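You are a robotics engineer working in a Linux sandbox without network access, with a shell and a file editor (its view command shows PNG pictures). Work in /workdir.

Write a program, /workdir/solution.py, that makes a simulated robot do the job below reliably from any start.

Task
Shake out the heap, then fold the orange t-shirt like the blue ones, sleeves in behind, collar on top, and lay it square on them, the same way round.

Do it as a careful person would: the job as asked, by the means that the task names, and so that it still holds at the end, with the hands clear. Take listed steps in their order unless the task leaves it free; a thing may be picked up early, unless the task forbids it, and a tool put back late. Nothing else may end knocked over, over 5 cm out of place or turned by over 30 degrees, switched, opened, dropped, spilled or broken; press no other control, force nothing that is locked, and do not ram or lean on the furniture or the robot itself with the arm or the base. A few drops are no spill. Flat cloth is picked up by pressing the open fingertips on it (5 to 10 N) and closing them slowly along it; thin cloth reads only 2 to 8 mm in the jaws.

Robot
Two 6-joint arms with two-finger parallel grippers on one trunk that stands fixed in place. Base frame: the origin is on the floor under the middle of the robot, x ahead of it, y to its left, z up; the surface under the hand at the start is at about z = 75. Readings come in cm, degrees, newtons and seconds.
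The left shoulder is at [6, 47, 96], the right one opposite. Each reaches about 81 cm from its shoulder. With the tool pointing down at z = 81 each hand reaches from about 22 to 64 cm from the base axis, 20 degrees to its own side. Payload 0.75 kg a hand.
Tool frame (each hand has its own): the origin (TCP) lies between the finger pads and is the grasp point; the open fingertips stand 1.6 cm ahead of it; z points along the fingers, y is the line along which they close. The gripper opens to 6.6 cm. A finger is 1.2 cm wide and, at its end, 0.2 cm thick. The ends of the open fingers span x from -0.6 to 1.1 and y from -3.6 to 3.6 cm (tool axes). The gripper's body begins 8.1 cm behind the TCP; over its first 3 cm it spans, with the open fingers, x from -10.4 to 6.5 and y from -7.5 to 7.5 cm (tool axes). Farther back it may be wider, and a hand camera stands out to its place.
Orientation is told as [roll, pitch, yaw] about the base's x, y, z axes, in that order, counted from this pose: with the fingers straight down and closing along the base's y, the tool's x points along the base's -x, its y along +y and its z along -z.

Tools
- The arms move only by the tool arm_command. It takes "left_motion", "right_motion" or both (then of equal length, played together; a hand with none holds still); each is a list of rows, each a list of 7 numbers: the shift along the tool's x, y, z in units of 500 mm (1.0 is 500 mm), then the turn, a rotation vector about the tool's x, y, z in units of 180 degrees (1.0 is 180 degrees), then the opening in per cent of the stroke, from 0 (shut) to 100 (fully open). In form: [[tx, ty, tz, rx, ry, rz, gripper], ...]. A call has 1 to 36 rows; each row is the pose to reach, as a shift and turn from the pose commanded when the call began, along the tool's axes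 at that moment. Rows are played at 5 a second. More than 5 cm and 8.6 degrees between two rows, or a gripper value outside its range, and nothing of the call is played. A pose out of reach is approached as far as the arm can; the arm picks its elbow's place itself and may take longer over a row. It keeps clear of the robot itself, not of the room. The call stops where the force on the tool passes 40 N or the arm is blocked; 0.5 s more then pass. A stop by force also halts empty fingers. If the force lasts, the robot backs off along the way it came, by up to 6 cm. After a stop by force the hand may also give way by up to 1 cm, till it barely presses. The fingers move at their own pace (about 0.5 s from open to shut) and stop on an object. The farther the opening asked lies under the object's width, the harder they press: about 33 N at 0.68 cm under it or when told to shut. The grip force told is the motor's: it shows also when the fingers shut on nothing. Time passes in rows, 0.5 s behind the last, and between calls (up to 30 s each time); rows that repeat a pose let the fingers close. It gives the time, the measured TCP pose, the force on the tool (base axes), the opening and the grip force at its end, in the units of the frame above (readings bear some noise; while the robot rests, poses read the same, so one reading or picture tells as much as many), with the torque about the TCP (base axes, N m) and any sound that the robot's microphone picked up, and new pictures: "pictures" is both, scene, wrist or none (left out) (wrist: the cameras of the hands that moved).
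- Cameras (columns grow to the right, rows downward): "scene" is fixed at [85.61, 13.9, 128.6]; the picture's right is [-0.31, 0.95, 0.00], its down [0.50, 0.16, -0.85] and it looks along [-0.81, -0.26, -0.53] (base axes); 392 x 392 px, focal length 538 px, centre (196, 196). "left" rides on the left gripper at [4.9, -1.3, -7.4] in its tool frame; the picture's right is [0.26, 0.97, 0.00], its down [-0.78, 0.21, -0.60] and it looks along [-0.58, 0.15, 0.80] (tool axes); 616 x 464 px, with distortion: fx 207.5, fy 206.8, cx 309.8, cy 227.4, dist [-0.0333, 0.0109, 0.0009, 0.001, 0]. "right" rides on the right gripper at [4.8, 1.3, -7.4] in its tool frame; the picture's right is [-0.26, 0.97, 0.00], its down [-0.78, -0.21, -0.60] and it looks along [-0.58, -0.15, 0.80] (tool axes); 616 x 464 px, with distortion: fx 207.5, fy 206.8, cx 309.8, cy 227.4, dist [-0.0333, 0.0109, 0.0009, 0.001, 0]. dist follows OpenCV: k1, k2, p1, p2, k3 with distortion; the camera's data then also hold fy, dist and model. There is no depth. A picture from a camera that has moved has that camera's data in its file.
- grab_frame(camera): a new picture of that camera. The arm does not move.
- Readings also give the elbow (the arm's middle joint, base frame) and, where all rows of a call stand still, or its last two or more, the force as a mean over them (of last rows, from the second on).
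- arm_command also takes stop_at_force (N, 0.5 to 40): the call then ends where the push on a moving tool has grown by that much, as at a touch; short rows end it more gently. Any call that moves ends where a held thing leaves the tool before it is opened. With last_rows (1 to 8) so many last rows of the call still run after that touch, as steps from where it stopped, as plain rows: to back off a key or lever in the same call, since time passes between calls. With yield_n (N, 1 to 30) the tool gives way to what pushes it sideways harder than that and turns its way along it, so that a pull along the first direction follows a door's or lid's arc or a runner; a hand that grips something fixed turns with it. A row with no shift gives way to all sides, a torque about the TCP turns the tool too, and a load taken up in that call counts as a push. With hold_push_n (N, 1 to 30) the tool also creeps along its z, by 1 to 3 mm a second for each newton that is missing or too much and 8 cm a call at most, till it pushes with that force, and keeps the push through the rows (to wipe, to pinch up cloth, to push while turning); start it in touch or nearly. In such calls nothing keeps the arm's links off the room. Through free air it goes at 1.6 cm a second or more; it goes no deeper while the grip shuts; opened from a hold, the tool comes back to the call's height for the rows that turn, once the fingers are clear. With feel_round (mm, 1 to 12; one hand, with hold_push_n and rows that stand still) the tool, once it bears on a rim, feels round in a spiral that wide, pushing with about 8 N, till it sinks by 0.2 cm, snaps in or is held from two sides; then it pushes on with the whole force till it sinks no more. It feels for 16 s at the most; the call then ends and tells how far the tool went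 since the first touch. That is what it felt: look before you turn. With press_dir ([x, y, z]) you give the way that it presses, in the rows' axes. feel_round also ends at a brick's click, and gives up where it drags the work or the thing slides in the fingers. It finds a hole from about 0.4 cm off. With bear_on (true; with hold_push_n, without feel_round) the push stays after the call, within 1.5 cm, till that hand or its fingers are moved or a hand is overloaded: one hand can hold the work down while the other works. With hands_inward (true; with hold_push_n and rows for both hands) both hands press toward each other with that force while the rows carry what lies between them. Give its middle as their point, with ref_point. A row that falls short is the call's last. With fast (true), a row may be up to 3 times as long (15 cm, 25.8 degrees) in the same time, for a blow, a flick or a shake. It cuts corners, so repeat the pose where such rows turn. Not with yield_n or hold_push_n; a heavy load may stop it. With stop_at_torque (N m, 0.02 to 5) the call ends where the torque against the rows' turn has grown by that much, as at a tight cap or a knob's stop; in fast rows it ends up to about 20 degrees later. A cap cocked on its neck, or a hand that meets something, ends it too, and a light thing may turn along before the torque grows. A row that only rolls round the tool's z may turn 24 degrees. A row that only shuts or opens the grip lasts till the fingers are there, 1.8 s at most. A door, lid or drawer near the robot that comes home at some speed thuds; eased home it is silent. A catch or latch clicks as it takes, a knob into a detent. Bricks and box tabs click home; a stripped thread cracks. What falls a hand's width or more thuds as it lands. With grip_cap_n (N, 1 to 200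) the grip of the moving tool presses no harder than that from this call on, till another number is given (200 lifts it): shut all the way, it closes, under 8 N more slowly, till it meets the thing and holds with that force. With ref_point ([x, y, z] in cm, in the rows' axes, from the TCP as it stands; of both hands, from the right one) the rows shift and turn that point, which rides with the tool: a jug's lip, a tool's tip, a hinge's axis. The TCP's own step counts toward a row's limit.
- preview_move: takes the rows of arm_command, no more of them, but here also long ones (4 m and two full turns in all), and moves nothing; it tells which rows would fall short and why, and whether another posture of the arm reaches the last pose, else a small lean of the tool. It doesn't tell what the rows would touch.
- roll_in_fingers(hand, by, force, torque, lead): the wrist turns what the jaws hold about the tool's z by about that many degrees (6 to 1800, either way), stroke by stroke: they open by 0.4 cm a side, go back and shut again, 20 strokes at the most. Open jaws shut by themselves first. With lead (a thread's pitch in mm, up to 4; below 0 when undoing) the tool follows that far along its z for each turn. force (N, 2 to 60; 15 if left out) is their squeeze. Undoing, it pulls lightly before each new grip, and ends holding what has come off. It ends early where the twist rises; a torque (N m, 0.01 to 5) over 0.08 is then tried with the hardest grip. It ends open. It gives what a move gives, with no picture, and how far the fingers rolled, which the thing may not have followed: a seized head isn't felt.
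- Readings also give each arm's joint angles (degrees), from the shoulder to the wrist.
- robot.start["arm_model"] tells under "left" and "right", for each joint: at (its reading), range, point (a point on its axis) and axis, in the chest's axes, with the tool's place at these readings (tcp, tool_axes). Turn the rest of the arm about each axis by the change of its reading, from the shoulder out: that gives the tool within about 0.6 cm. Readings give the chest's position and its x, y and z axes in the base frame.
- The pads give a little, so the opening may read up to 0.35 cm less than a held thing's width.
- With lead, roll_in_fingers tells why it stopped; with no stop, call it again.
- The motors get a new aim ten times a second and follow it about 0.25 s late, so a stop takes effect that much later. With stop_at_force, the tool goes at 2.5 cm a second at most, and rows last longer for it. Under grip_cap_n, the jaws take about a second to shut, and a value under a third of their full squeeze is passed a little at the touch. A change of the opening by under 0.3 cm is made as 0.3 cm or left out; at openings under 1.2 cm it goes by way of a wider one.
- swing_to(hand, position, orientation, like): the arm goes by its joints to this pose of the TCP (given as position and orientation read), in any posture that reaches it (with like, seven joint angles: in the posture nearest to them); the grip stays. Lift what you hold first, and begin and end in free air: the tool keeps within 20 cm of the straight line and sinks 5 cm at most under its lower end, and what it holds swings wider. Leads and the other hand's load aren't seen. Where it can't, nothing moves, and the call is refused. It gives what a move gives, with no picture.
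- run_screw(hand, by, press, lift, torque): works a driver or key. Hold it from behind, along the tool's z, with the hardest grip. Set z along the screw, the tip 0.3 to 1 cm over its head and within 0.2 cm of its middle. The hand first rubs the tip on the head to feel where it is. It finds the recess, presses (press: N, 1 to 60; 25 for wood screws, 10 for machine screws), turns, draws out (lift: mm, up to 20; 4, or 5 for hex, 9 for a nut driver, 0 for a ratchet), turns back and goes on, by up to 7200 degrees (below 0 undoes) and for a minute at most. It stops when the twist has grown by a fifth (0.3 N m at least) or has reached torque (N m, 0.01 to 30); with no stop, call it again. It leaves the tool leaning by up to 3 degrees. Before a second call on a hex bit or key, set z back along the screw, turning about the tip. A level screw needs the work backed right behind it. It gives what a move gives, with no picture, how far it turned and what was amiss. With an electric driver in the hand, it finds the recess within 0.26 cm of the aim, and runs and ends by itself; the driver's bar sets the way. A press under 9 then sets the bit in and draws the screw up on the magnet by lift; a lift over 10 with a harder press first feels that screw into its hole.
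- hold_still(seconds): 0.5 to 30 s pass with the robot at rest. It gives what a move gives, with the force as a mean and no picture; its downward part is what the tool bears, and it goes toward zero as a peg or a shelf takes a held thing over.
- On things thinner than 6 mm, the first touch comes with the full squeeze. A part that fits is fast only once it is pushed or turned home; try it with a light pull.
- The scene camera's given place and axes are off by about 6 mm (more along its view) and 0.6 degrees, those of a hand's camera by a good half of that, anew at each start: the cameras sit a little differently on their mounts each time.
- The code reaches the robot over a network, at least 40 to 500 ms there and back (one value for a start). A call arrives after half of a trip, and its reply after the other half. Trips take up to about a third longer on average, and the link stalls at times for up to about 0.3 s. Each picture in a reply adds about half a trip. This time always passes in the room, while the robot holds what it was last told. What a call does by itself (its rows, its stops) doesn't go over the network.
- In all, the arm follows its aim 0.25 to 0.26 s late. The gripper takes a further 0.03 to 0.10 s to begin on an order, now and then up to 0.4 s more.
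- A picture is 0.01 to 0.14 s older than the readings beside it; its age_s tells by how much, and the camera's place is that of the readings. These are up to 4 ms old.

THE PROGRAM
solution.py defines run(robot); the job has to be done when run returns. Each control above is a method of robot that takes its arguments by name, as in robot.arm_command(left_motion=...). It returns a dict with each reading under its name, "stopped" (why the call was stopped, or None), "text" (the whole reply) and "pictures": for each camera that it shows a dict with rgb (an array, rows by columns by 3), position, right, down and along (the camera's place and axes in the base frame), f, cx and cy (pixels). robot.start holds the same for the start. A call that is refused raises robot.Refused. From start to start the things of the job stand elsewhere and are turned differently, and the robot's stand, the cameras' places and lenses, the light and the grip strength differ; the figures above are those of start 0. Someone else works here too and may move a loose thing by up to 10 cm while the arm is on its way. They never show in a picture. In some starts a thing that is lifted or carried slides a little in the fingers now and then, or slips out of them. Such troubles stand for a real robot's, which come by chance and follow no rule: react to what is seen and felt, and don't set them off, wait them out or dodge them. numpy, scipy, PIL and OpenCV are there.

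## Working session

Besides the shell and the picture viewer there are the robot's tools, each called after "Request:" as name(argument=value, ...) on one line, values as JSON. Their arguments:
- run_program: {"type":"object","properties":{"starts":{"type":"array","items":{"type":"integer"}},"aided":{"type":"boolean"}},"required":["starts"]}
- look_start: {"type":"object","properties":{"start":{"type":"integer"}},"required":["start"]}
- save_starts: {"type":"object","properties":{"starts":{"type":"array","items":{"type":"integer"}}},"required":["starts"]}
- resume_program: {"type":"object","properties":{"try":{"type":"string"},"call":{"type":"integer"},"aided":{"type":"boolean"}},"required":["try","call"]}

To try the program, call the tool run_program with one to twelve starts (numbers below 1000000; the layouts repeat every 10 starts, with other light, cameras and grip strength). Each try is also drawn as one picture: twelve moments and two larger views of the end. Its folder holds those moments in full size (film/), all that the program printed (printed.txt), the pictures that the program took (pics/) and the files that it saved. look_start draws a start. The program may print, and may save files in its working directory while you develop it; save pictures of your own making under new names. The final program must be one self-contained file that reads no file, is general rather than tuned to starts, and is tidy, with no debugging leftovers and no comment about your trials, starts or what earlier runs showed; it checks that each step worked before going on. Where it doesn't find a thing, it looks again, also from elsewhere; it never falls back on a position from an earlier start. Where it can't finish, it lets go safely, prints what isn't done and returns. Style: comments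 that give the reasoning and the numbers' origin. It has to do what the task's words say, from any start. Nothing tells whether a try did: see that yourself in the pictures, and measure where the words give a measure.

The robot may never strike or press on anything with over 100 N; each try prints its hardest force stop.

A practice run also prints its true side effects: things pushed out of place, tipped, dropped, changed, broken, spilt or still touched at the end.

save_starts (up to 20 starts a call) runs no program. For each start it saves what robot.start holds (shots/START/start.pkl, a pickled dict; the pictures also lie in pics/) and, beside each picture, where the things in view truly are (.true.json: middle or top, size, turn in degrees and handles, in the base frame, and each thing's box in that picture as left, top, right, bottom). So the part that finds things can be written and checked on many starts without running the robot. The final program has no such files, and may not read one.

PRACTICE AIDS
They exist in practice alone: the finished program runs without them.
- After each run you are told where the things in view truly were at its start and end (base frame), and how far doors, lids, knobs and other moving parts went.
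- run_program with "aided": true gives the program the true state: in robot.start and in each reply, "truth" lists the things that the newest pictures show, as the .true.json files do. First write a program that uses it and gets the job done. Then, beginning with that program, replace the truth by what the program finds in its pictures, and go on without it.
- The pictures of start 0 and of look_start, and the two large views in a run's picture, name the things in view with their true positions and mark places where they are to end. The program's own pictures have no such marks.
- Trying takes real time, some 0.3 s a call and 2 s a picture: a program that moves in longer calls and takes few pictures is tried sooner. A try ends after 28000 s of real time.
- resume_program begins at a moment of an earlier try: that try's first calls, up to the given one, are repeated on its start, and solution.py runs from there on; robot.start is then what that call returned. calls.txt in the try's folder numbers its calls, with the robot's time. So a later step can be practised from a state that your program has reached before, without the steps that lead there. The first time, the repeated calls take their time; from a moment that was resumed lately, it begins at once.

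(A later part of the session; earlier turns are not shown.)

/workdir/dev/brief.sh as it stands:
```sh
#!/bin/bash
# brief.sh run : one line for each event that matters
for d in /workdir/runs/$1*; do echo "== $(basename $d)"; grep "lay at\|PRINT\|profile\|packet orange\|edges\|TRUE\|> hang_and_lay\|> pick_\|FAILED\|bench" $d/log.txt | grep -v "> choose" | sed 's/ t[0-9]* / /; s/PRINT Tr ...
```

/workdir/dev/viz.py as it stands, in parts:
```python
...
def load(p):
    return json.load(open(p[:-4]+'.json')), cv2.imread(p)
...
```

Request:
run_program(starts=[70,71,72,73,74,75,76,77,78,79], aided=true)

```text
start 70: the program ran to its end; ended at 282 s after 147 calls; force stops 0; side effects: none; picture: runs/049_start70/film.png
truly, at the start (base frame, cm): orange t-shirt middle [41.2, -8.8, 77.1], its own corners (two of the hem, then the upper outer ends) [[38.5, -18.5, 75.2], [42.6, -15.2, 77.1], [52.8, -12.7, 75.3], [34.2, -1.7, 75.1]], the middle of its top edge [50.3, -8.3, 75.8], 27% lying open; test button middle [65.0, 12.0, 77.0], slid to -0.0 (shut 0.0, open 0.3); screwdriver middle [59.2, 26.3, 75.8], turned -70.0 degrees; battery tester middle [69.0, 12.0, 76.5], turned -90.0 degrees; folded blue t-shirt middle [42.1, -44.4, 78.0], turned -102.0 degrees; folded blue t-shirt middle [41.6, -46.0, 76.0], turned -105.0 degrees
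truly, at the end (base frame, cm): orange t-shirt middle [41.0, -45.1, 80.4], its own corners (two of the hem, then the upper outer ends) [[47.1, -46.1, 79.9], [45.5, -50.5, 80.3], [45.5, -43.3, 80.4], [42.7, -49.3, 81.0]], the middle of its top edge [49.4, -46.7, 79.5], 27% lying open; folded blue t-shirt middle [42.1, -44.4, 78.0], turned -102.0 degrees; folded blue t-shirt middle [41.6, -46.0, 76.0], turned -105.0 degrees; screwdriver middle [59.2, 26.3, 75.8], turned -70.0 degrees
truly, parts that move: test button slides from 0 (shut) to 3 (open) mm: -0 at the start, -0 to -0 on the way, -0 at the end; charger switch slides from 0 (shut) to 14 (open) mm: 0 at the start, 0 to 0 on the way, 0 at the end; green box lid turns from 0 (shut) to 115 (open) degrees: -0 at the start, -0 to -0 on the way, -0 at the end; back charger spring slides from 0 (shut) to 3 (open) mm: -0 at the start, -0 to -0 on the way, -0 at the end
real 1175 s, robot 282 s, 147 calls, 47 pictures

start 71: the program ran to its end; ended at 160 s after 95 calls; force stops 0; side effects: none; picture: runs/049_start71/film.png
truly, at the start (base frame, cm): orange t-shirt middle [41.1, -3.7, 77.1], its own corners (two of the hem, then the upper outer ends) [[35.8, -12.2, 75.2], [40.7, -10.2, 77.1], [51.2, -10.7, 75.3], [36.5, 5.1, 75.1]], the middle of its top edge [50.1, -5.7, 75.8], 27% lying open; folded blue t-shirt middle [42.7, -41.7, 78.0], turned -88.0 degrees; folded blue t-shirt middle [42.5, -42.6, 76.0], turned -91.0 degrees; screwdriver middle [59.2, 26.3, 75.8], turned -70.0 degrees; test button middle [65.0, 12.0, 77.0], slid to -0.0 (shut 0.0, open 0.3)
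truly, at the end (base frame, cm): orange t-shirt middle [41.8, 0.6, 75.6], its own corners (two of the hem, then the upper outer ends) [[25.4, -4.8, 77.2], [23.3, 8.9, 76.1], [48.1, 17.7, 75.4], [50.3, 2.7, 76.8]], the middle of its top edge [57.5, -0.8, 75.2], 71% lying open; test button middle [65.0, 12.0, 77.0], slid to -0.0 (shut 0.0, open 0.3); battery tester middle [69.0, 12.0, 76.5], turned -90.0 degrees; screwdriver middle [59.2, 26.3, 75.8], turned -70.0 degrees; folded blue t-shirt middle [42.7, -41.7, 78.0], turned -88.0 degrees; folded blue t-shirt middle [42.5, -42.6, 76.0], turned -91.0 degrees
truly, parts that move: test button slides from 0 (shut) to 3 (open) mm: -0 at the start, -0 to -0 on the way, -0 at the end; charger switch slides from 0 (shut) to 14 (open) mm: 0 at the start, 0 to 0 on the way, 0 at the end; green box lid turns from 0 (shut) to 115 (open) degrees: -0 at the start, -0 to -0 on the way, -0 at the end
FAILED Trouble('the left hand has not arrived')
real 715 s, robot 160 s, 95 calls, 29 pictures

start 72: the program ran to its end; ended at 220 s after 112 calls; force stops 0; side effects: none; picture: runs/049_start72/film.png
truly, at the start (base frame, cm): orange t-shirt middle [39.3, 1.2, 77.1], its own corners (two of the hem, then the upper outer ends) [[36.9, -8.6, 75.2], [40.9, -5.2, 77.1], [51.1, -2.3, 75.3], [32.1, 8.1, 75.1]], the middle of its top edge [48.4, 2.0, 75.8], 27% lying open; folded blue t-shirt middle [42.5, -31.9, 78.0], turned -89.0 degrees; folded blue t-shirt middle [42.2, -32.8, 76.0], turned -91.0 degrees
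truly, at the end (base frame, cm): orange t-shirt middle [42.0, 1.1, 75.6], its own corners (two of the hem, then the upper outer ends) [[25.5, -3.7, 76.5], [23.5, 9.9, 76.0], [47.8, 16.6, 75.7], [49.6, 2.7, 75.8]], the middle of its top edge [57.7, -0.2, 75.2], 74% lying open; folded blue t-shirt middle [42.5, -31.9, 78.0], turned -89.0 degrees; folded blue t-shirt middle [42.2, -32.8, 76.0], turned -91.0 degrees; test button middle [65.0, 22.0, 77.0], slid to -0.0 (shut 0.0, open 0.3); battery tester middle [69.0, 22.0, 76.5], turned -90.0 degrees
truly, parts that move: test button slides from 0 (shut) to 3 (open) mm: -0 at the start, -0 to -0 on the way, -0 at the end; tester spring slides from 0 (shut) to 3 (open) mm: -0 at the start, -0 to -0 on the way, -0 at the end; green box lid turns from 0 (shut) to 115 (open) degrees: -0 at the start, -0 to -0 on the way, -0 at the end
FAILED Trouble('the left hand has not arrived')
real 948 s, robot 220 s, 112 calls, 33 pictures

start 73: the program ran to its end; ended at 271 s after 160 calls; force stops 0; side effects: none; picture: runs/049_start73/film.png
truly, at the start (base frame, cm): orange t-shirt middle [33.4, -1.8, 77.1], its own corners (two of the hem, then the upper outer ends) [[28.3, -10.4, 75.2], [33.1, -8.3, 77.1], [43.6, -8.6, 75.3], [28.6, 6.9, 75.1]], the middle of its top edge [42.4, -3.7, 75.8], 27% lying open; folded blue t-shirt middle [32.2, -45.7, 78.0], turned -82.0 degrees; folded blue t-shirt middle [32.2, -46.1, 76.0], turned -85.0 degrees; test button middle [55.0, 12.0, 77.0], slid to -0.0 (shut 0.0, open 0.3); screwdriver middle [49.2, 26.3, 75.8], turned -70.0 degrees; battery tester middle [59.0, 12.0, 76.5], turned -90.0 degrees
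truly, at the end (base frame, cm): orange t-shirt middle [31.6, -45.8, 80.4], its own corners (two of the hem, then the upper outer ends) [[34.8, -44.6, 80.2], [38.1, -47.6, 80.5], [33.3, -43.8, 80.5], [34.0, -49.5, 81.5]], the middle of its top edge [40.3, -44.3, 79.2], 29% lying open; folded blue t-shirt middle [32.2, -45.7, 78.0], turned -82.0 degrees; artificial plant middle [53.3, -61.6, 78.1], turned -129.0 degrees
truly, parts that move: test button slides from 0 (shut) to 3 (open) mm: -0 at the start, -0 to -0 on the way, -0 at the end; green box lid turns from 0 (shut) to 115 (open) degrees: -0 at the start, -0 to -0 on the way, -0 at the end; charger switch slides from 0 (shut) to 14 (open) mm: 0 at the start, 0 to 0 on the way, 0 at the end; tester spring slides from 0 (shut) to 3 (open) mm: -0 at the start, -0 to -0 on the way, -0 at the end; tester needle turns from 0 (shut) to 85 (open) degrees: 0 at the start, 0 to 0 on the way, 0 at the end
real 1255 s, robot 271 s, 160 calls, 51 pictures

start 74: the program ran to its end; ended at 301 s after 160 calls; force stops 0; side effects: none; picture: runs/049_start74/film.png
truly, at the start (base frame, cm): orange t-shirt middle [37.1, -12.4, 77.1], its own corners (two of the hem, then the upper outer ends) [[28.7, -17.8, 75.2], [33.9, -18.1, 77.1], [43.2, -23.1, 75.3], [36.8, -2.4, 75.1]], the middle of its top edge [44.3, -18.1, 75.8], 27% lying open; test button middle [60.0, 7.0, 77.0], slid to -0.0 (shut 0.0, open 0.3); screwdriver middle [54.2, 21.3, 75.8], turned -70.0 degrees; battery tester middle [64.0, 7.0, 76.5], turned -90.0 degrees; folded blue t-shirt middle [37.6, -47.3, 78.0], turned -85.0 degrees; folded blue t-shirt middle [37.6, -48.0, 76.0], turned -88.0 degrees
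truly, at the end (base frame, cm): orange t-shirt middle [36.2, -47.4, 80.3], its own corners (two of the hem, then the upper outer ends) [[42.3, -43.7, 80.4], [43.8, -49.3, 80.3], [39.7, -43.7, 80.4], [39.5, -51.2, 80.8]], the middle of its top edge [43.8, -44.1, 79.7], 28% lying open; folded blue t-shirt middle [37.6, -47.3, 78.0], turned -85.0 degrees; folded blue t-shirt middle [37.6, -48.0, 76.0], turned -88.0 degrees; screwdriver middle [54.2, 21.3, 75.8], turned -70.0 degrees
truly, parts that move: test button slides from 0 (shut) to 3 (open) mm: -0 at the start, -0 to -0 on the way, -0 at the end; charger switch slides from 0 (shut) to 14 (open) mm: 0 at the start, 0 to 0 on the way, 0 at the end; green box lid turns from 0 (shut) to 115 (open) degrees: -0 at the start, -0 to -0 on the way, -0 at the end; tester spring slides from 0 (shut) to 3 (open) mm: -0 at the start, -0 to -0 on the way, -0 at the end; tester needle turns from 0 (shut) to 85 (open) degrees: 0 at the start, 0 to 0 on the way, 0 at the end; front charger spring slides from 0 (shut) to 3 (open) mm: -0 at the start, -0 to -0 on the way, -0 at the end; back charger spring slides from 0 (shut) to 3 (open) mm: -0 at the start, -0 to -0 on the way, -0 at the end
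FAILED Trouble('the shirt does not lie square on the pile')
real 1186 s, robot 300 s, 160 calls, 51 pictures

start 75: the program ran to its end; ended at 349 s after 160 calls; force stops 0; side effects: none; picture: runs/049_start75/film.png
truly, at the start (base frame, cm): orange t-shirt middle [30.0, -9.9, 77.1], its own corners (two of the hem, then the upper outer ends) [[25.6, -18.9, 75.2], [30.3, -16.4, 77.1], [40.8, -15.8, 75.3], [24.5, -1.6, 75.1]], the middle of its top edge [39.1, -11.0, 75.8], 26% lying open; test button middle [55.0, 12.0, 77.0], slid to -0.0 (shut 0.0, open 0.3); battery tester middle [59.0, 12.0, 76.5], turned -90.0 degrees; folded blue t-shirt middle [31.1, -44.5, 78.0], turned -94.0 degrees; screwdriver middle [49.2, 26.3, 75.8], turned -70.0 degrees; folded blue t-shirt middle [30.7, -45.8, 76.0], turned -97.0 degrees; charger switch middle [65.0, 29.4, 77.9], slid to 0.0 (shut 0.0, open 1.4); rechargeable battery middle [72.9, 13.4, 75.9], turned -84.0 degrees; battery charger middle [68.0, 27.0, 76.9], turned -90.0 degrees; green box lid middle [74.7, 13.0, 77.8], turned to -0.0 degrees (shut 0.0, open 115.0)
truly, at the end (base frame, cm): orange t-shirt middle [29.4, -45.0, 80.3], its own corners (two of the hem, then the upper outer ends) [[34.6, -42.4, 79.9], [35.6, -47.0, 80.2], [33.4, -42.4, 80.0], [30.6, -48.9, 80.8]], the middle of its top edge [37.7, -46.4, 79.2], 29% lying open; folded blue t-shirt middle [31.1, -44.5, 78.0], turned -94.0 degrees; screwdriver middle [49.2, 26.3, 75.8], turned -70.0 degrees; duster middle [49.0, 48.0, 75.3], its own corners [[40.4, 54.5, 75.1], [40.4, 53.9, 75.3], [40.8, 54.0, 75.4], [41.2, 54.4, 75.6]], 27% lying open
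truly, parts that move: test button slides from 0 (shut) to 3 (open) mm: -0 at the start, -0 to -0 on the way, -0 at the end; charger switch slides from 0 (shut) to 14 (open) mm: 0 at the start, 0 to 0 on the way, 0 at the end; green box lid turns from 0 (shut) to 115 (open) degrees: -0 at the start, -0 to -0 on the way, -0 at the end; tester spring slides from 0 (shut) to 3 (open) mm: -0 at the start, -0 to -0 on the way, -0 at the end
real 1398 s, robot 348 s, 160 calls, 51 pictures

start 76: the program ran to its end; ended at 600 s after 320 calls; force stops 0; side effects: none; picture: runs/049_start76/film.png
truly, at the start (base frame, cm): orange t-shirt middle [47.7, 0.0, 77.1], its own corners (two of the hem, then the upper outer ends) [[38.9, -4.8, 75.2], [44.2, -5.5, 77.1], [53.1, -11.0, 75.3], [48.0, 10.0, 75.1]], the middle of its top edge [54.6, -6.1, 75.8], 27% lying open; folded blue t-shirt middle [41.9, -31.6, 78.0], turned -86.0 degrees; folded blue t-shirt middle [41.8, -32.4, 76.0], turned -89.0 degrees
truly, at the end (base frame, cm): orange t-shirt middle [39.7, -30.6, 80.3], its own corners (two of the hem, then the upper outer ends) [[44.7, -24.6, 79.8], [46.3, -33.2, 79.8], [42.6, -27.9, 79.5], [39.9, -33.2, 79.9]], the middle of its top edge [49.0, -28.5, 79.3], 29% lying open; folded blue t-shirt middle [41.9, -31.7, 78.0], turned -86.0 degrees
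truly, parts that move: test button slides from 0 (shut) to 3 (open) mm: -0 at the start, -0 to -0 on the way, -0 at the end; tester spring slides from 0 (shut) to 3 (open) mm: -0 at the start, -0 to -0 on the way, -0 at the end; green box lid turns from 0 (shut) to 115 (open) degrees: -0 at the start, -0 to -0 on the way, -0 at the end
FAILED Trouble('the shirt does not lie square on the pile')
real 2522 s, robot 600 s, 320 calls, 87 pictures

start 77: the program ran to its end; ended at 295 s after 160 calls; force stops 0; side effects: none; picture: runs/049_start77/film.png
truly, at the start (base frame, cm): orange t-shirt middle [36.0, -2.5, 77.1], its own corners (two of the hem, then the upper outer ends) [[29.5, -10.1, 75.2], [34.6, -8.8, 77.1], [44.9, -10.9, 75.3], [32.7, 7.0, 75.1]], the middle of its top edge [44.5, -5.8, 75.8], 26% lying open; folded blue t-shirt middle [37.8, -41.3, 78.0], turned -79.0 degrees; test button middle [55.0, 12.0, 77.0], slid to -0.0 (shut 0.0, open 0.3); folded blue t-shirt middle [37.8, -41.6, 76.0], turned -82.0 degrees; battery tester middle [59.0, 12.0, 76.5], turned -90.0 degrees; screwdriver middle [49.2, 26.3, 75.8], turned -70.0 degrees
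truly, at the end (base frame, cm): orange t-shirt middle [37.3, -40.8, 80.3], its own corners (two of the hem, then the upper outer ends) [[42.0, -36.3, 79.9], [42.6, -41.1, 79.8], [42.3, -42.9, 79.9], [40.7, -42.5, 81.0]], the middle of its top edge [45.6, -37.1, 79.2], 30% lying open; folded blue t-shirt middle [37.8, -41.3, 78.0], turned -79.0 degrees; screwdriver middle [49.2, 26.3, 75.8], turned -70.0 degrees; duster middle [49.0, 48.0, 75.3], its own corners [[40.4, 54.5, 75.1], [40.4, 53.9, 75.3], [40.8, 54.0, 75.4], [41.2, 54.4, 75.6]], 27% lying open; artificial plant middle [53.3, -61.6, 78.1], turned -129.0 degrees
truly, parts that move: test button slides from 0 (shut) to 3 (open) mm: -0 at the start, -0 to -0 on the way, -0 at the end; green box lid turns from 0 (shut) to 115 (open) degrees: -0 at the start, -0 to -0 on the way, -0 at the end; charger switch slides from 0 (shut) to 14 (open) mm: 0 at the start, 0 to 0 on the way, 0 at the end; tester needle turns from 0 (shut) to 85 (open) degrees: 0 at the start, 0 to 0 on the way, 0 at the end; tester spring slides from 0 (shut) to 3 (open) mm: -0 at the start, -0 to -0 on the way, -0 at the end
real 1334 s, robot 294 s, 160 calls, 51 pictures

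start 78: the program ran to its end; ended at 187 s after 112 calls; force stops 0; side effects: none; picture: runs/049_start78/film.png
truly, at the start (base frame, cm): orange t-shirt middle [49.6, 5.9, 77.1], its own corners (two of the hem, then the upper outer ends) [[43.7, -2.2, 75.2], [48.7, -0.5, 77.1], [59.2, -1.8, 75.3], [45.6, 15.1, 75.1]], the middle of its top edge [58.4, 3.3, 75.8], 26% lying open; test button middle [65.0, 22.0, 77.0], slid to -0.0 (shut 0.0, open 0.3); screwdriver middle [59.2, 36.3, 75.8], turned -70.0 degrees; battery tester middle [69.0, 22.0, 76.5], turned -90.0 degrees; folded blue t-shirt middle [42.2, -33.2, 78.0], turned -83.0 degrees; folded blue t-shirt middle [42.2, -33.7, 76.0], turned -86.0 degrees
truly, at the end (base frame, cm): orange t-shirt middle [41.7, 1.0, 75.6], its own corners (two of the hem, then the upper outer ends) [[25.3, -3.2, 76.1], [23.5, 9.8, 76.1], [48.1, 14.1, 75.8], [49.3, 3.0, 76.8]], the middle of its top edge [57.3, -0.8, 75.2], 72% lying open; folded blue t-shirt middle [42.2, -33.2, 78.0], turned -83.0 degrees; folded blue t-shirt middle [42.2, -33.7, 76.0], turned -86.0 degrees; test button middle [65.0, 22.0, 77.0], slid to -0.0 (shut 0.0, open 0.3); battery tester middle [69.0, 22.0, 76.5], turned -90.0 degrees
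truly, parts that move: test button slides from 0 (shut) to 3 (open) mm: -0 at the start, -0 to -0 on the way, -0 at the end; tester spring slides from 0 (shut) to 3 (open) mm: -0 at the start, -0 to -0 on the way, -0 at the end; green box lid turns from 0 (shut) to 115 (open) degrees: -0 at the start, -0 to -0 on the way, -0 at the end
FAILED Trouble('the left hand has not arrived')
real 859 s, robot 187 s, 112 calls, 33 pictures

start 79: the program ran to its end; ended at 246 s after 148 calls; force stops 0; side effects: bear tee is still touched; picture: runs/049_start79/film.png
truly, at the start (base frame, cm): orange t-shirt middle [36.6, -18.4, 77.1], its own corners (two of the hem, then the upper outer ends) [[29.4, -25.4, 75.2], [34.6, -24.7, 77.1], [44.7, -27.7, 75.3], [34.2, -8.8, 75.1]], the middle of its top edge [44.7, -22.6, 75.8], 27% lying open; folded blue t-shirt middle [32.3, -52.3, 78.0], turned -81.0 degrees; test button middle [55.0, 2.0, 77.0], slid to -0.0 (shut 0.0, open 0.3); folded blue t-shirt middle [32.3, -52.7, 76.0], turned -84.0 degrees; screwdriver middle [49.2, 16.3, 75.8], turned -70.0 degrees; battery tester middle [59.0, 2.0, 76.5], turned -90.0 degrees; charger switch middle [65.0, 19.4, 77.9], slid to 0.0 (shut 0.0, open 1.4); battery charger middle [68.0, 17.0, 76.9], turned -90.0 degrees; artificial plant middle [53.3, -71.6, 78.1], turned -129.0 degrees; rechargeable battery middle [72.9, 3.4, 75.9], turned -84.0 degrees; green box lid middle [74.7, 3.0, 77.8], turned to -0.0 degrees (shut 0.0, open 115.0)
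truly, at the end (base frame, cm): orange t-shirt middle [23.4, -11.1, 76.8], its own corners (two of the hem, then the upper outer ends) [[20.0, -14.6, 76.2], [19.0, -5.3, 76.5], [17.5, -14.4, 77.2], [19.4, -9.3, 76.1]], the middle of its top edge [24.0, -11.5, 78.5], 24% lying open; folded blue t-shirt middle [32.3, -52.3, 78.0], turned -81.0 degrees; test button middle [55.0, 2.0, 77.0], slid to -0.0 (shut 0.0, open 0.3); screwdriver middle [49.2, 16.3, 75.8], turned -70.0 degrees; folded blue t-shirt middle [32.3, -52.7, 76.0], turned -84.0 degrees; battery tester middle [59.0, 2.0, 76.5], turned -90.0 degrees
truly, parts that move: test button slides from 0 (shut) to 3 (open) mm: -0 at the start, -0 to -0 on the way, -0 at the end; charger switch slides from 0 (shut) to 14 (open) mm: 0 at the start, 0 to 0 on the way, 0 at the end; green box lid turns from 0 (shut) to 115 (open) degrees: -0 at the start, -0 to -0 on the way, -0 at the end; front charger spring slides from 0 (shut) to 3 (open) mm: -0 at the start, -0 to -0 on the way, -0 at the end; tester spring slides from 0 (shut) to 3 (open) mm: -0 at the start, -0 to -0 on the way, -0 at the end; back charger spring slides from 0 (shut) to 3 (open) mm: -0 at the start, -0 to -0 on the way, -0 at the end
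FAILED Trouble('the left hand has not arrived')
real 1110 s, robot 246 s, 148 calls, 45 pictures
```

```bash
cd /workdir; python dev/t25.py 049; for s in 71 72 78 79; do tail -9 runs/049_start$s/log.txt | grep "pinch\|TEXT\|TROUBLE\|profile" | cut -c1-260; done; grep -h "edges\|TRUE" runs/049*/log.txt | cut -c1-150; dev/brief.sh 049_start76 | cut -c1-100; python dev/endv.py 049 "[2]" 6 190
```

```text
049 70 W 15.2 15.4 14.4 14.0 12.6 slv L -2.5,-10.5 R  3.8, -8.8 hem  4.0 -0.5 w 0.41 0.31 | 15.6 x 15.2 f0.96 slv -2.8  3.7 | 16.6 x 15.3
049 73 W 14.0 14.8 15.4 15.0 12.5 slv L -1.9,-10.8 R  3.8,-10.3 hem  2.5  0.1 w 0.56 0.23 | 16.6 x 16.2 f0.93 slv -1.5  4.0 | 16.8 x 16.2
049 74 W 14.7 15.2 14.4 14.4 12.8 slv L -3.2, -8.4 R  4.8, -9.7 hem  1.6 -3.0 w 0.68 0.37 | 14.6 x 15.7 f0.91 slv -3.5  3.9 | 16.9 x 16.0
049 75 W 14.6 15.0 15.0 14.4 12.8 slv L -3.1, -8.5 R  3.6,-10.1 hem  2.5 -1.0 w 0.43 0.36 | 14.9 x 16.2 f0.94 slv -2.9  3.6 | 16.2 x 17.1
049 76 W 14.6 15.7 15.8 15.6 15.4 slv L -1.6, -9.1 R  2.5,-11.4 hem  3.9 -2.5 w 0.34 0.36 | 15.1 x 17.5 f0.95 slv -1.6  2.8 | 17.6 x 16.9
049 77 W 15.4 15.8 15.2 15.0 14.0 slv L -2.8, -8.7 R  3.6,-11.2 hem  1.8 -0.9 w 0.37 0.31 | 16.3 x 15.8 f0.91 slv  3.7  2.3 | 17.6 x 16.3
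#88 t148 pinched | r tip [ 49.2 -18.7  75.9] F [-0.3 -0.7 -2.8] w 0.27 | l tip [ 29.3 -11.5  75.7] F [  2.2 -12.5  -3. ] w 0.27
#92 t155 TEXT ['left hand out of reach, approached as far as the arm can: row 2 (row 2: the arm would meet the other arm; short by 2.8 cm and 1.0 degrees)', 'right hand out of reach, approached as far as the arm can: row 2 (row 2: the arm would meet the other 
#92 t155 TROUBLE in fold_sides the left hand has not arrived
#93 t157 TEXT ['left hand out of reach, approached as far as the arm can: row 1 (row 1: the arm would meet the other arm; short by 1.9 cm and 4.0 degrees)', 'right hand out of reach, approached as far as the arm can: row 1 (row 1: the arm would meet the other 
#94 t158 TEXT ['left hand out of reach, approached as far as the arm can: row 3 (row 3: the arm would meet the other arm; short by 2.8 cm and 0.0 degrees)']
#105 t206 pinched | r tip [ 49.1 -18.7  75.6] F [ 0.1 -0.4 -2. ] w 0.28 | l tip [ 29.8 -12.   75.8] F [  3.  -10.6  -2.7] w 0.21
#109 t214 TEXT ['left hand out of reach, approached as far as the arm can: row 2 (row 2: the arm would meet the other arm; short by 2.8 cm and 2.0 degrees)', 'right hand out of reach, approached as far as the arm can: row 2 (row 2: the arm would meet the other
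#109 t214 TROUBLE in fold_sides the left hand has not arrived
#110 t216 TEXT ['left hand out of reach, approached as far as the arm can: row 1 (row 1: the arm would meet the other arm; short by 2.0 cm and 4.0 degrees)', 'right hand out of reach, approached as far as the arm can: row 1 (row 1: the arm would meet the other
#111 t217 TEXT ['left hand out of reach, approached as far as the arm can: row 3 (row 3: the arm would meet the other arm; short by 2.9 cm and 0.0 degrees)']
#109 t183 TEXT ['left hand out of reach, approached as far as the arm can: row 3 (row 3: the arm would meet the other arm; short by 4.1 cm and 2.0 degrees)', 'the right wrist leant on something, up to 5 N']
#109 t183 TROUBLE in fold_sides the left hand has not arrived
#110 t184 TEXT ['the right wrist leant on something, up to 17 N']
#111 t186 TEXT ['left hand out of reach, approached as far as the arm can: row 3 (row 3: the arm would meet the other arm; short by 2.3 cm and 0.0 degrees)']
#112 t187 TEXT ['right hand out of reach, approached as far as the arm can: row 3 (row 3: the arm would meet the other arm; short by 0.5 cm and 0.0 degrees)']
#138 t224 pinch left [50.5 -5.1 75. ] yaw -75 lean 35
#138 t224 pinch right [ 49.8 -17.2  75. ] yaw 90 lean 30
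#143 t232 pinched | l tip [48.6 -5.3 76. ] F [ 8.4 -9.1 -3.3] w 0.44 | r tip [ 48.  -17.3  76.4] F [ 5.3  3.2 -3.4] w 0.34
#146 t242 TEXT ["right hand out of reach, approached as far as the arm can: row 1 (row 1: the arm would meet the robot's body; short by 1.6 cm and 0.0 degrees)"]
#146 t242 TROUBLE in let_go the left hand has not arrived
#147 t282 edges [-0.3 -0.7 -0.2 -1.2] turn -0
#147 t282 TRUE corners [[7.1, 6.1], [-7.1, 6.8], [-8.5, -7.8], [6.2, -8.8]] neck [ 7.6 -0.7] top 82.8 pile seen [0.5 0.1] -2
#160 t271 edges [0.1 0.1 0.2 0.1] turn 3
#160 t271 TRUE corners [[8.2, -6.8], [7.5, 7.6], [-8.3, 7.8], [-7.3, -8.1]] neck [8.2 0.3] top 82.5 pile seen [-0.3  0.2] -0
#160 t300 edges [-1.3 -0.2 -0.1  0.5] turn 12
#160 t300 TRUE corners [[6.8, -7.0], [5.6, 8.1], [-10.3, 6.2], [-7.5, -8.3]] neck [6.5 2.6] top 83.8 pile seen [-0.6 -0.6] -0
#160 t348 edges [-1.  -0.9 -1.  -0. ] turn 4
#160 t348 TRUE corners [[5.4, 7.4], [-8.8, 7.6], [-8.4, -7.9], [5.4, -9.3]] neck [ 6.7 -1.4] top 82.5 pile seen [-0.9 -0.2] -4
#320 t600 edges [-1.2  0.  -0.2  2. ] turn 14
#320 t600 TRUE corners [[7.2, -5.5], [4.3, 10.3], [-9.2, 6.9], [-8.6, -7.1]] neck [7.3 2.7] top 83.1 pile seen [-0.1 -0.2] -4
#160 t294 edges [-0.5  0.6  0.9  1.7] turn 8
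#160 t294 TRUE corners [[8.7, -6.7], [6.0, 10.3], [-8.7, 7.3], [-7.4, -7.1]] neck [8.5 2.6] top 82.5 pile seen [-0.1 -0.4] -2
== 049_start76

#24 bench [42. 0.]
#36 [49.7 10.7] a41 s24 o0.26 w20.2 up 0 sh 0 hem 0 -> HEAP
#65 [21.1 16.7] a121 s53 o0.58 w14.0 up 0 sh 0 hem 0 -> HEAP
#94 [20.6 15.5] a125 s57 o0.56 w15.3 up 0 sh 0 hem 1 -> HANG
#111 [58.1 3.2] a8 s69 o0.86 w4.1 up 0 sh 1 hem 0 -> HANG
#128 [58.9 -4.2] a-7 s78 o0.88 w5.1 up 0 sh 1 hem 1 -> HANG
#145 [58.1 3.2] a12 s86 o0.90 w3.7 up 0 sh 1 hem 1 -> HANG
#162 [58.8 2.3] a7 s93 o0.91 w4.1 up 0 sh 1 hem 1 -> HEAP
#191 [21.4 0.3] a180 s67 o0.68 w10.3 up 0 sh 0 hem 1 -> HANG
#208 [58.6 2.6] a5 s81 o0.89 w4.2 up 0 sh 1 hem 1 -> HANG
#225 [59.1 0.8] a2 s84 o0.88 w6.1 up 0 sh 1 hem 1 -> HANG
#242 [59.7 0.1] a1 s98 o0.94 w1.7 up 0 sh 1 hem 1
#285 profile 8.0/-6.6 8.1/-7.6 7.9/-7.5 8.0/-7.8 7.8/-7.8 8.1/-7.5 7.9/-7.5 u -34.9..-0.3
#299 packet orange [31.3 0.3] a-172 size [15.1 17.5] top 2.0 star [-3.3 0. ] fill 0.95
#320 packet orange [ 40.4 -30.6] a14 size [17.6 16.9] top 5.5 star [-4.4 -0.3] fill 0.91
#320 edges [-1.2 0. -0.2 2. ] turn 14
#320 TRUE corners [[7.2, -5.5], [4.3, 10.3], [-9.2, 6.9], [-8.6, -7.1]] neck [7.3 2.7] top 83.1 pile
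#320 FAILED the shirt does not lie square on the pile
#320 PRINT FAILED Trouble('the shirt does not lie square on the pile')
6
```

View /workdir/pics/a.png

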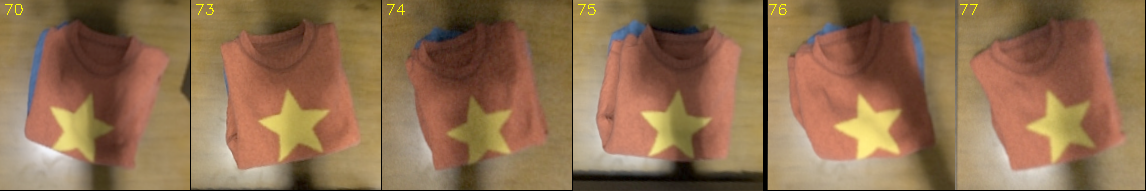

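```bash
cd /workdir; grep -n "" runs/049_start79/log.txt | sed -n '24,70p' | grep -v "> " | cut -c1-200; python - <<'E'
import pickle
C=pickle.load(open('/workdir/runs/049_start79/calls.pkl','rb'))
for k in range(142,148):
    r=C[k]['reply']; print(k+1,len(C[k]['kw'].get('left_motion',[])),len(C[k]['kw'].get('right_motion',[])),*[(x[0]+x.split('_')[1][0],r[x]) for x in r if x.endswith(('position','orientation','force')) and 'chest' not in x and 'grip' not in x])
E
python dev/dbg.py 049_start79 "D[-4:]" 4 6 "(20,20)"
```

```text
24:#74 t130 let go | l tip [48.8 -0.6 77. ] F [-3.2  2.4  1.2] w 0.28 | r tip [ 48.6 -22.   77.2] F [-6.3 -2.5  2.1] w 0.28
25:#82 t140 lay at [ 54.2 -11.3] angle -0 score 110 overlap 0.95 worst 1.1 up 0 sh 1 hem 1 open 0.94
28:#82 t140 pinch right [ 24.  -23.1  75. ] yaw -0 lean 10
29:#87 t150 pinched | r tip [ 23.4 -23.   76.7] F [ 0.9  0.8 -2.7] w 0.22
30:#88 t152 let go | r tip [ 25.2 -16.5  77.6] F [-1.7 -4.3  0.9] w 0.22
32:#96 t160 pinch right [ 43.4 -30.5  75. ] yaw -0 lean 0
33:#101 t170 pinched | r tip [ 43.  -29.8  76.6] F [ 5.7  2.3 -2.2] w 0.25
34:#102 t173 let go | r tip [ 43.5 -10.3  77.6] F [-5.6 -5.5  3. ] w 0.25
36:#110 t181 pinch right [24.4 -0.7 75. ] yaw -0 lean 10
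37:#115 t191 pinched | r tip [23.9 -2.2 76. ] F [ 3.3  6.4 -2.5] w 0.22
38:#116 t193 let go | r tip [25.2 -5.6 77.2] F [ 3.1  6.9 -2.9] w 0.22
40:#124 t201 pinch left [43.4  7.9 75. ] yaw -0 lean 0
41:#129 t211 pinched | l tip [43.   7.7 75.9] F [-3.   2.6 -2.1] w 0.37
42:#130 t214 let go | l tip [ 43.9 -13.   78.2] F [-7. 12.  2.] w 0.36
43:#138 t224 profile 8.1/-6.9 8.1/-7.3 7.8/-7.4 7.6/-7.6 8.0/-7.6 7.3/-7.5 7.1/-7.5 u -35.6..-1.4
45:#138 t224 pinch left [50.5 -5.1 75. ] yaw -75 lean 35
46:#138 t224 pinch right [ 49.8 -17.2  75. ] yaw 90 lean 30
47:#143 t232 pinched | l tip [48.6 -5.3 76. ] F [ 8.4 -9.1 -3.3] w 0.44 | r tip [ 48.  -17.3  76.4] F [ 5.3  3.2 -3.4] w 0.34
48:#144 t236 let go | l tip [21.9 -5.2 79.5] F [ 0.9 -2.6  2.6] w 0.43 | r tip [ 22.3 -17.3  79.9] F [-0.4  1.3  3. ] w 0.34
49:#146 t242 TEXT ["right hand out of reach, approached as far as the arm can: row 1 (row 1: the arm would meet the robot's body; short by 1.6 cm and 0.0 degrees)"]
50:#146 t242 TROUBLE in let_go the left hand has not arrived
52:#148 t246 FAILED the left hand has not arrived
53:#148 t246 PRINT FAILED Trouble('the left hand has not arrived')
143 1 1 ('lp', [47.91, -4.03, 76.91]) ('lo', [-2.0, -30.7, -77.3]) ('lf', [8.4, -9.1, -3.3]) ('rp', [46.83, -17.59, 77.18]) ('ro', [1.7, -26.2, 91.7]) ('rf', [5.3, 3.2, -3.4])
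144 13 13 ('lp', [21.75, -3.82, 80.78]) ('lo', [-24.7, -21.1, -66.6]) ('lf', [0.9, -2.6, 2.6]) ('rp', [21.19, -18.06, 80.85]) ('ro', [11.6, -28.3, 87.0]) ('rf', [-0.4, 1.3, 3.0])
145 1 1 ('lp', [21.39, -3.56, 80.44]) ('lo', [-25.1, -20.0, -67.1]) ('lf', [-0.6, 2.7, 1.9]) ('lm', [-1.16, 2.28, 1.56]) ('rp', [21.09, -18.17, 80.74]) ('ro', [11.8, -28.1, 87.0]) ('rf', [0.0, 0.4, 0.5]) ('rm', [0.48, 0.3, 0.8])
146 4 4 ('lp', [20.51, -3.26, 80.45]) ('lo', [-25.0, -19.2, -66.9]) ('lf', [4.7, -6.3, -3.5]) ('rp', [20.69, -18.37, 80.68]) ('ro', [12.3, -27.5, 86.6]) ('rf', [2.6, 2.3, -3.3])
147 6 0 ('lp', [20.33, -2.94, 92.13]) ('lo', [-25.0, -18.5, -66.8]) ('lf', [0.0, 0.5, -2.3]) ('rp', [20.65, -18.38, 80.68]) ('ro', [12.3, -27.5, 86.7]) ('rf', [2.4, 2.9, -3.3])
148 0 6 ('lp', [20.33, -2.94, 92.22]) ('lo', [-25.0, -18.6, -66.9]) ('lf', [0.2, 0.8, -3.4]) ('rp', [20.24, -18.73, 92.21]) ('ro', [12.7, -27.0, 86.3]) ('rf', [0.5, -0.7, -3.2])
4
```

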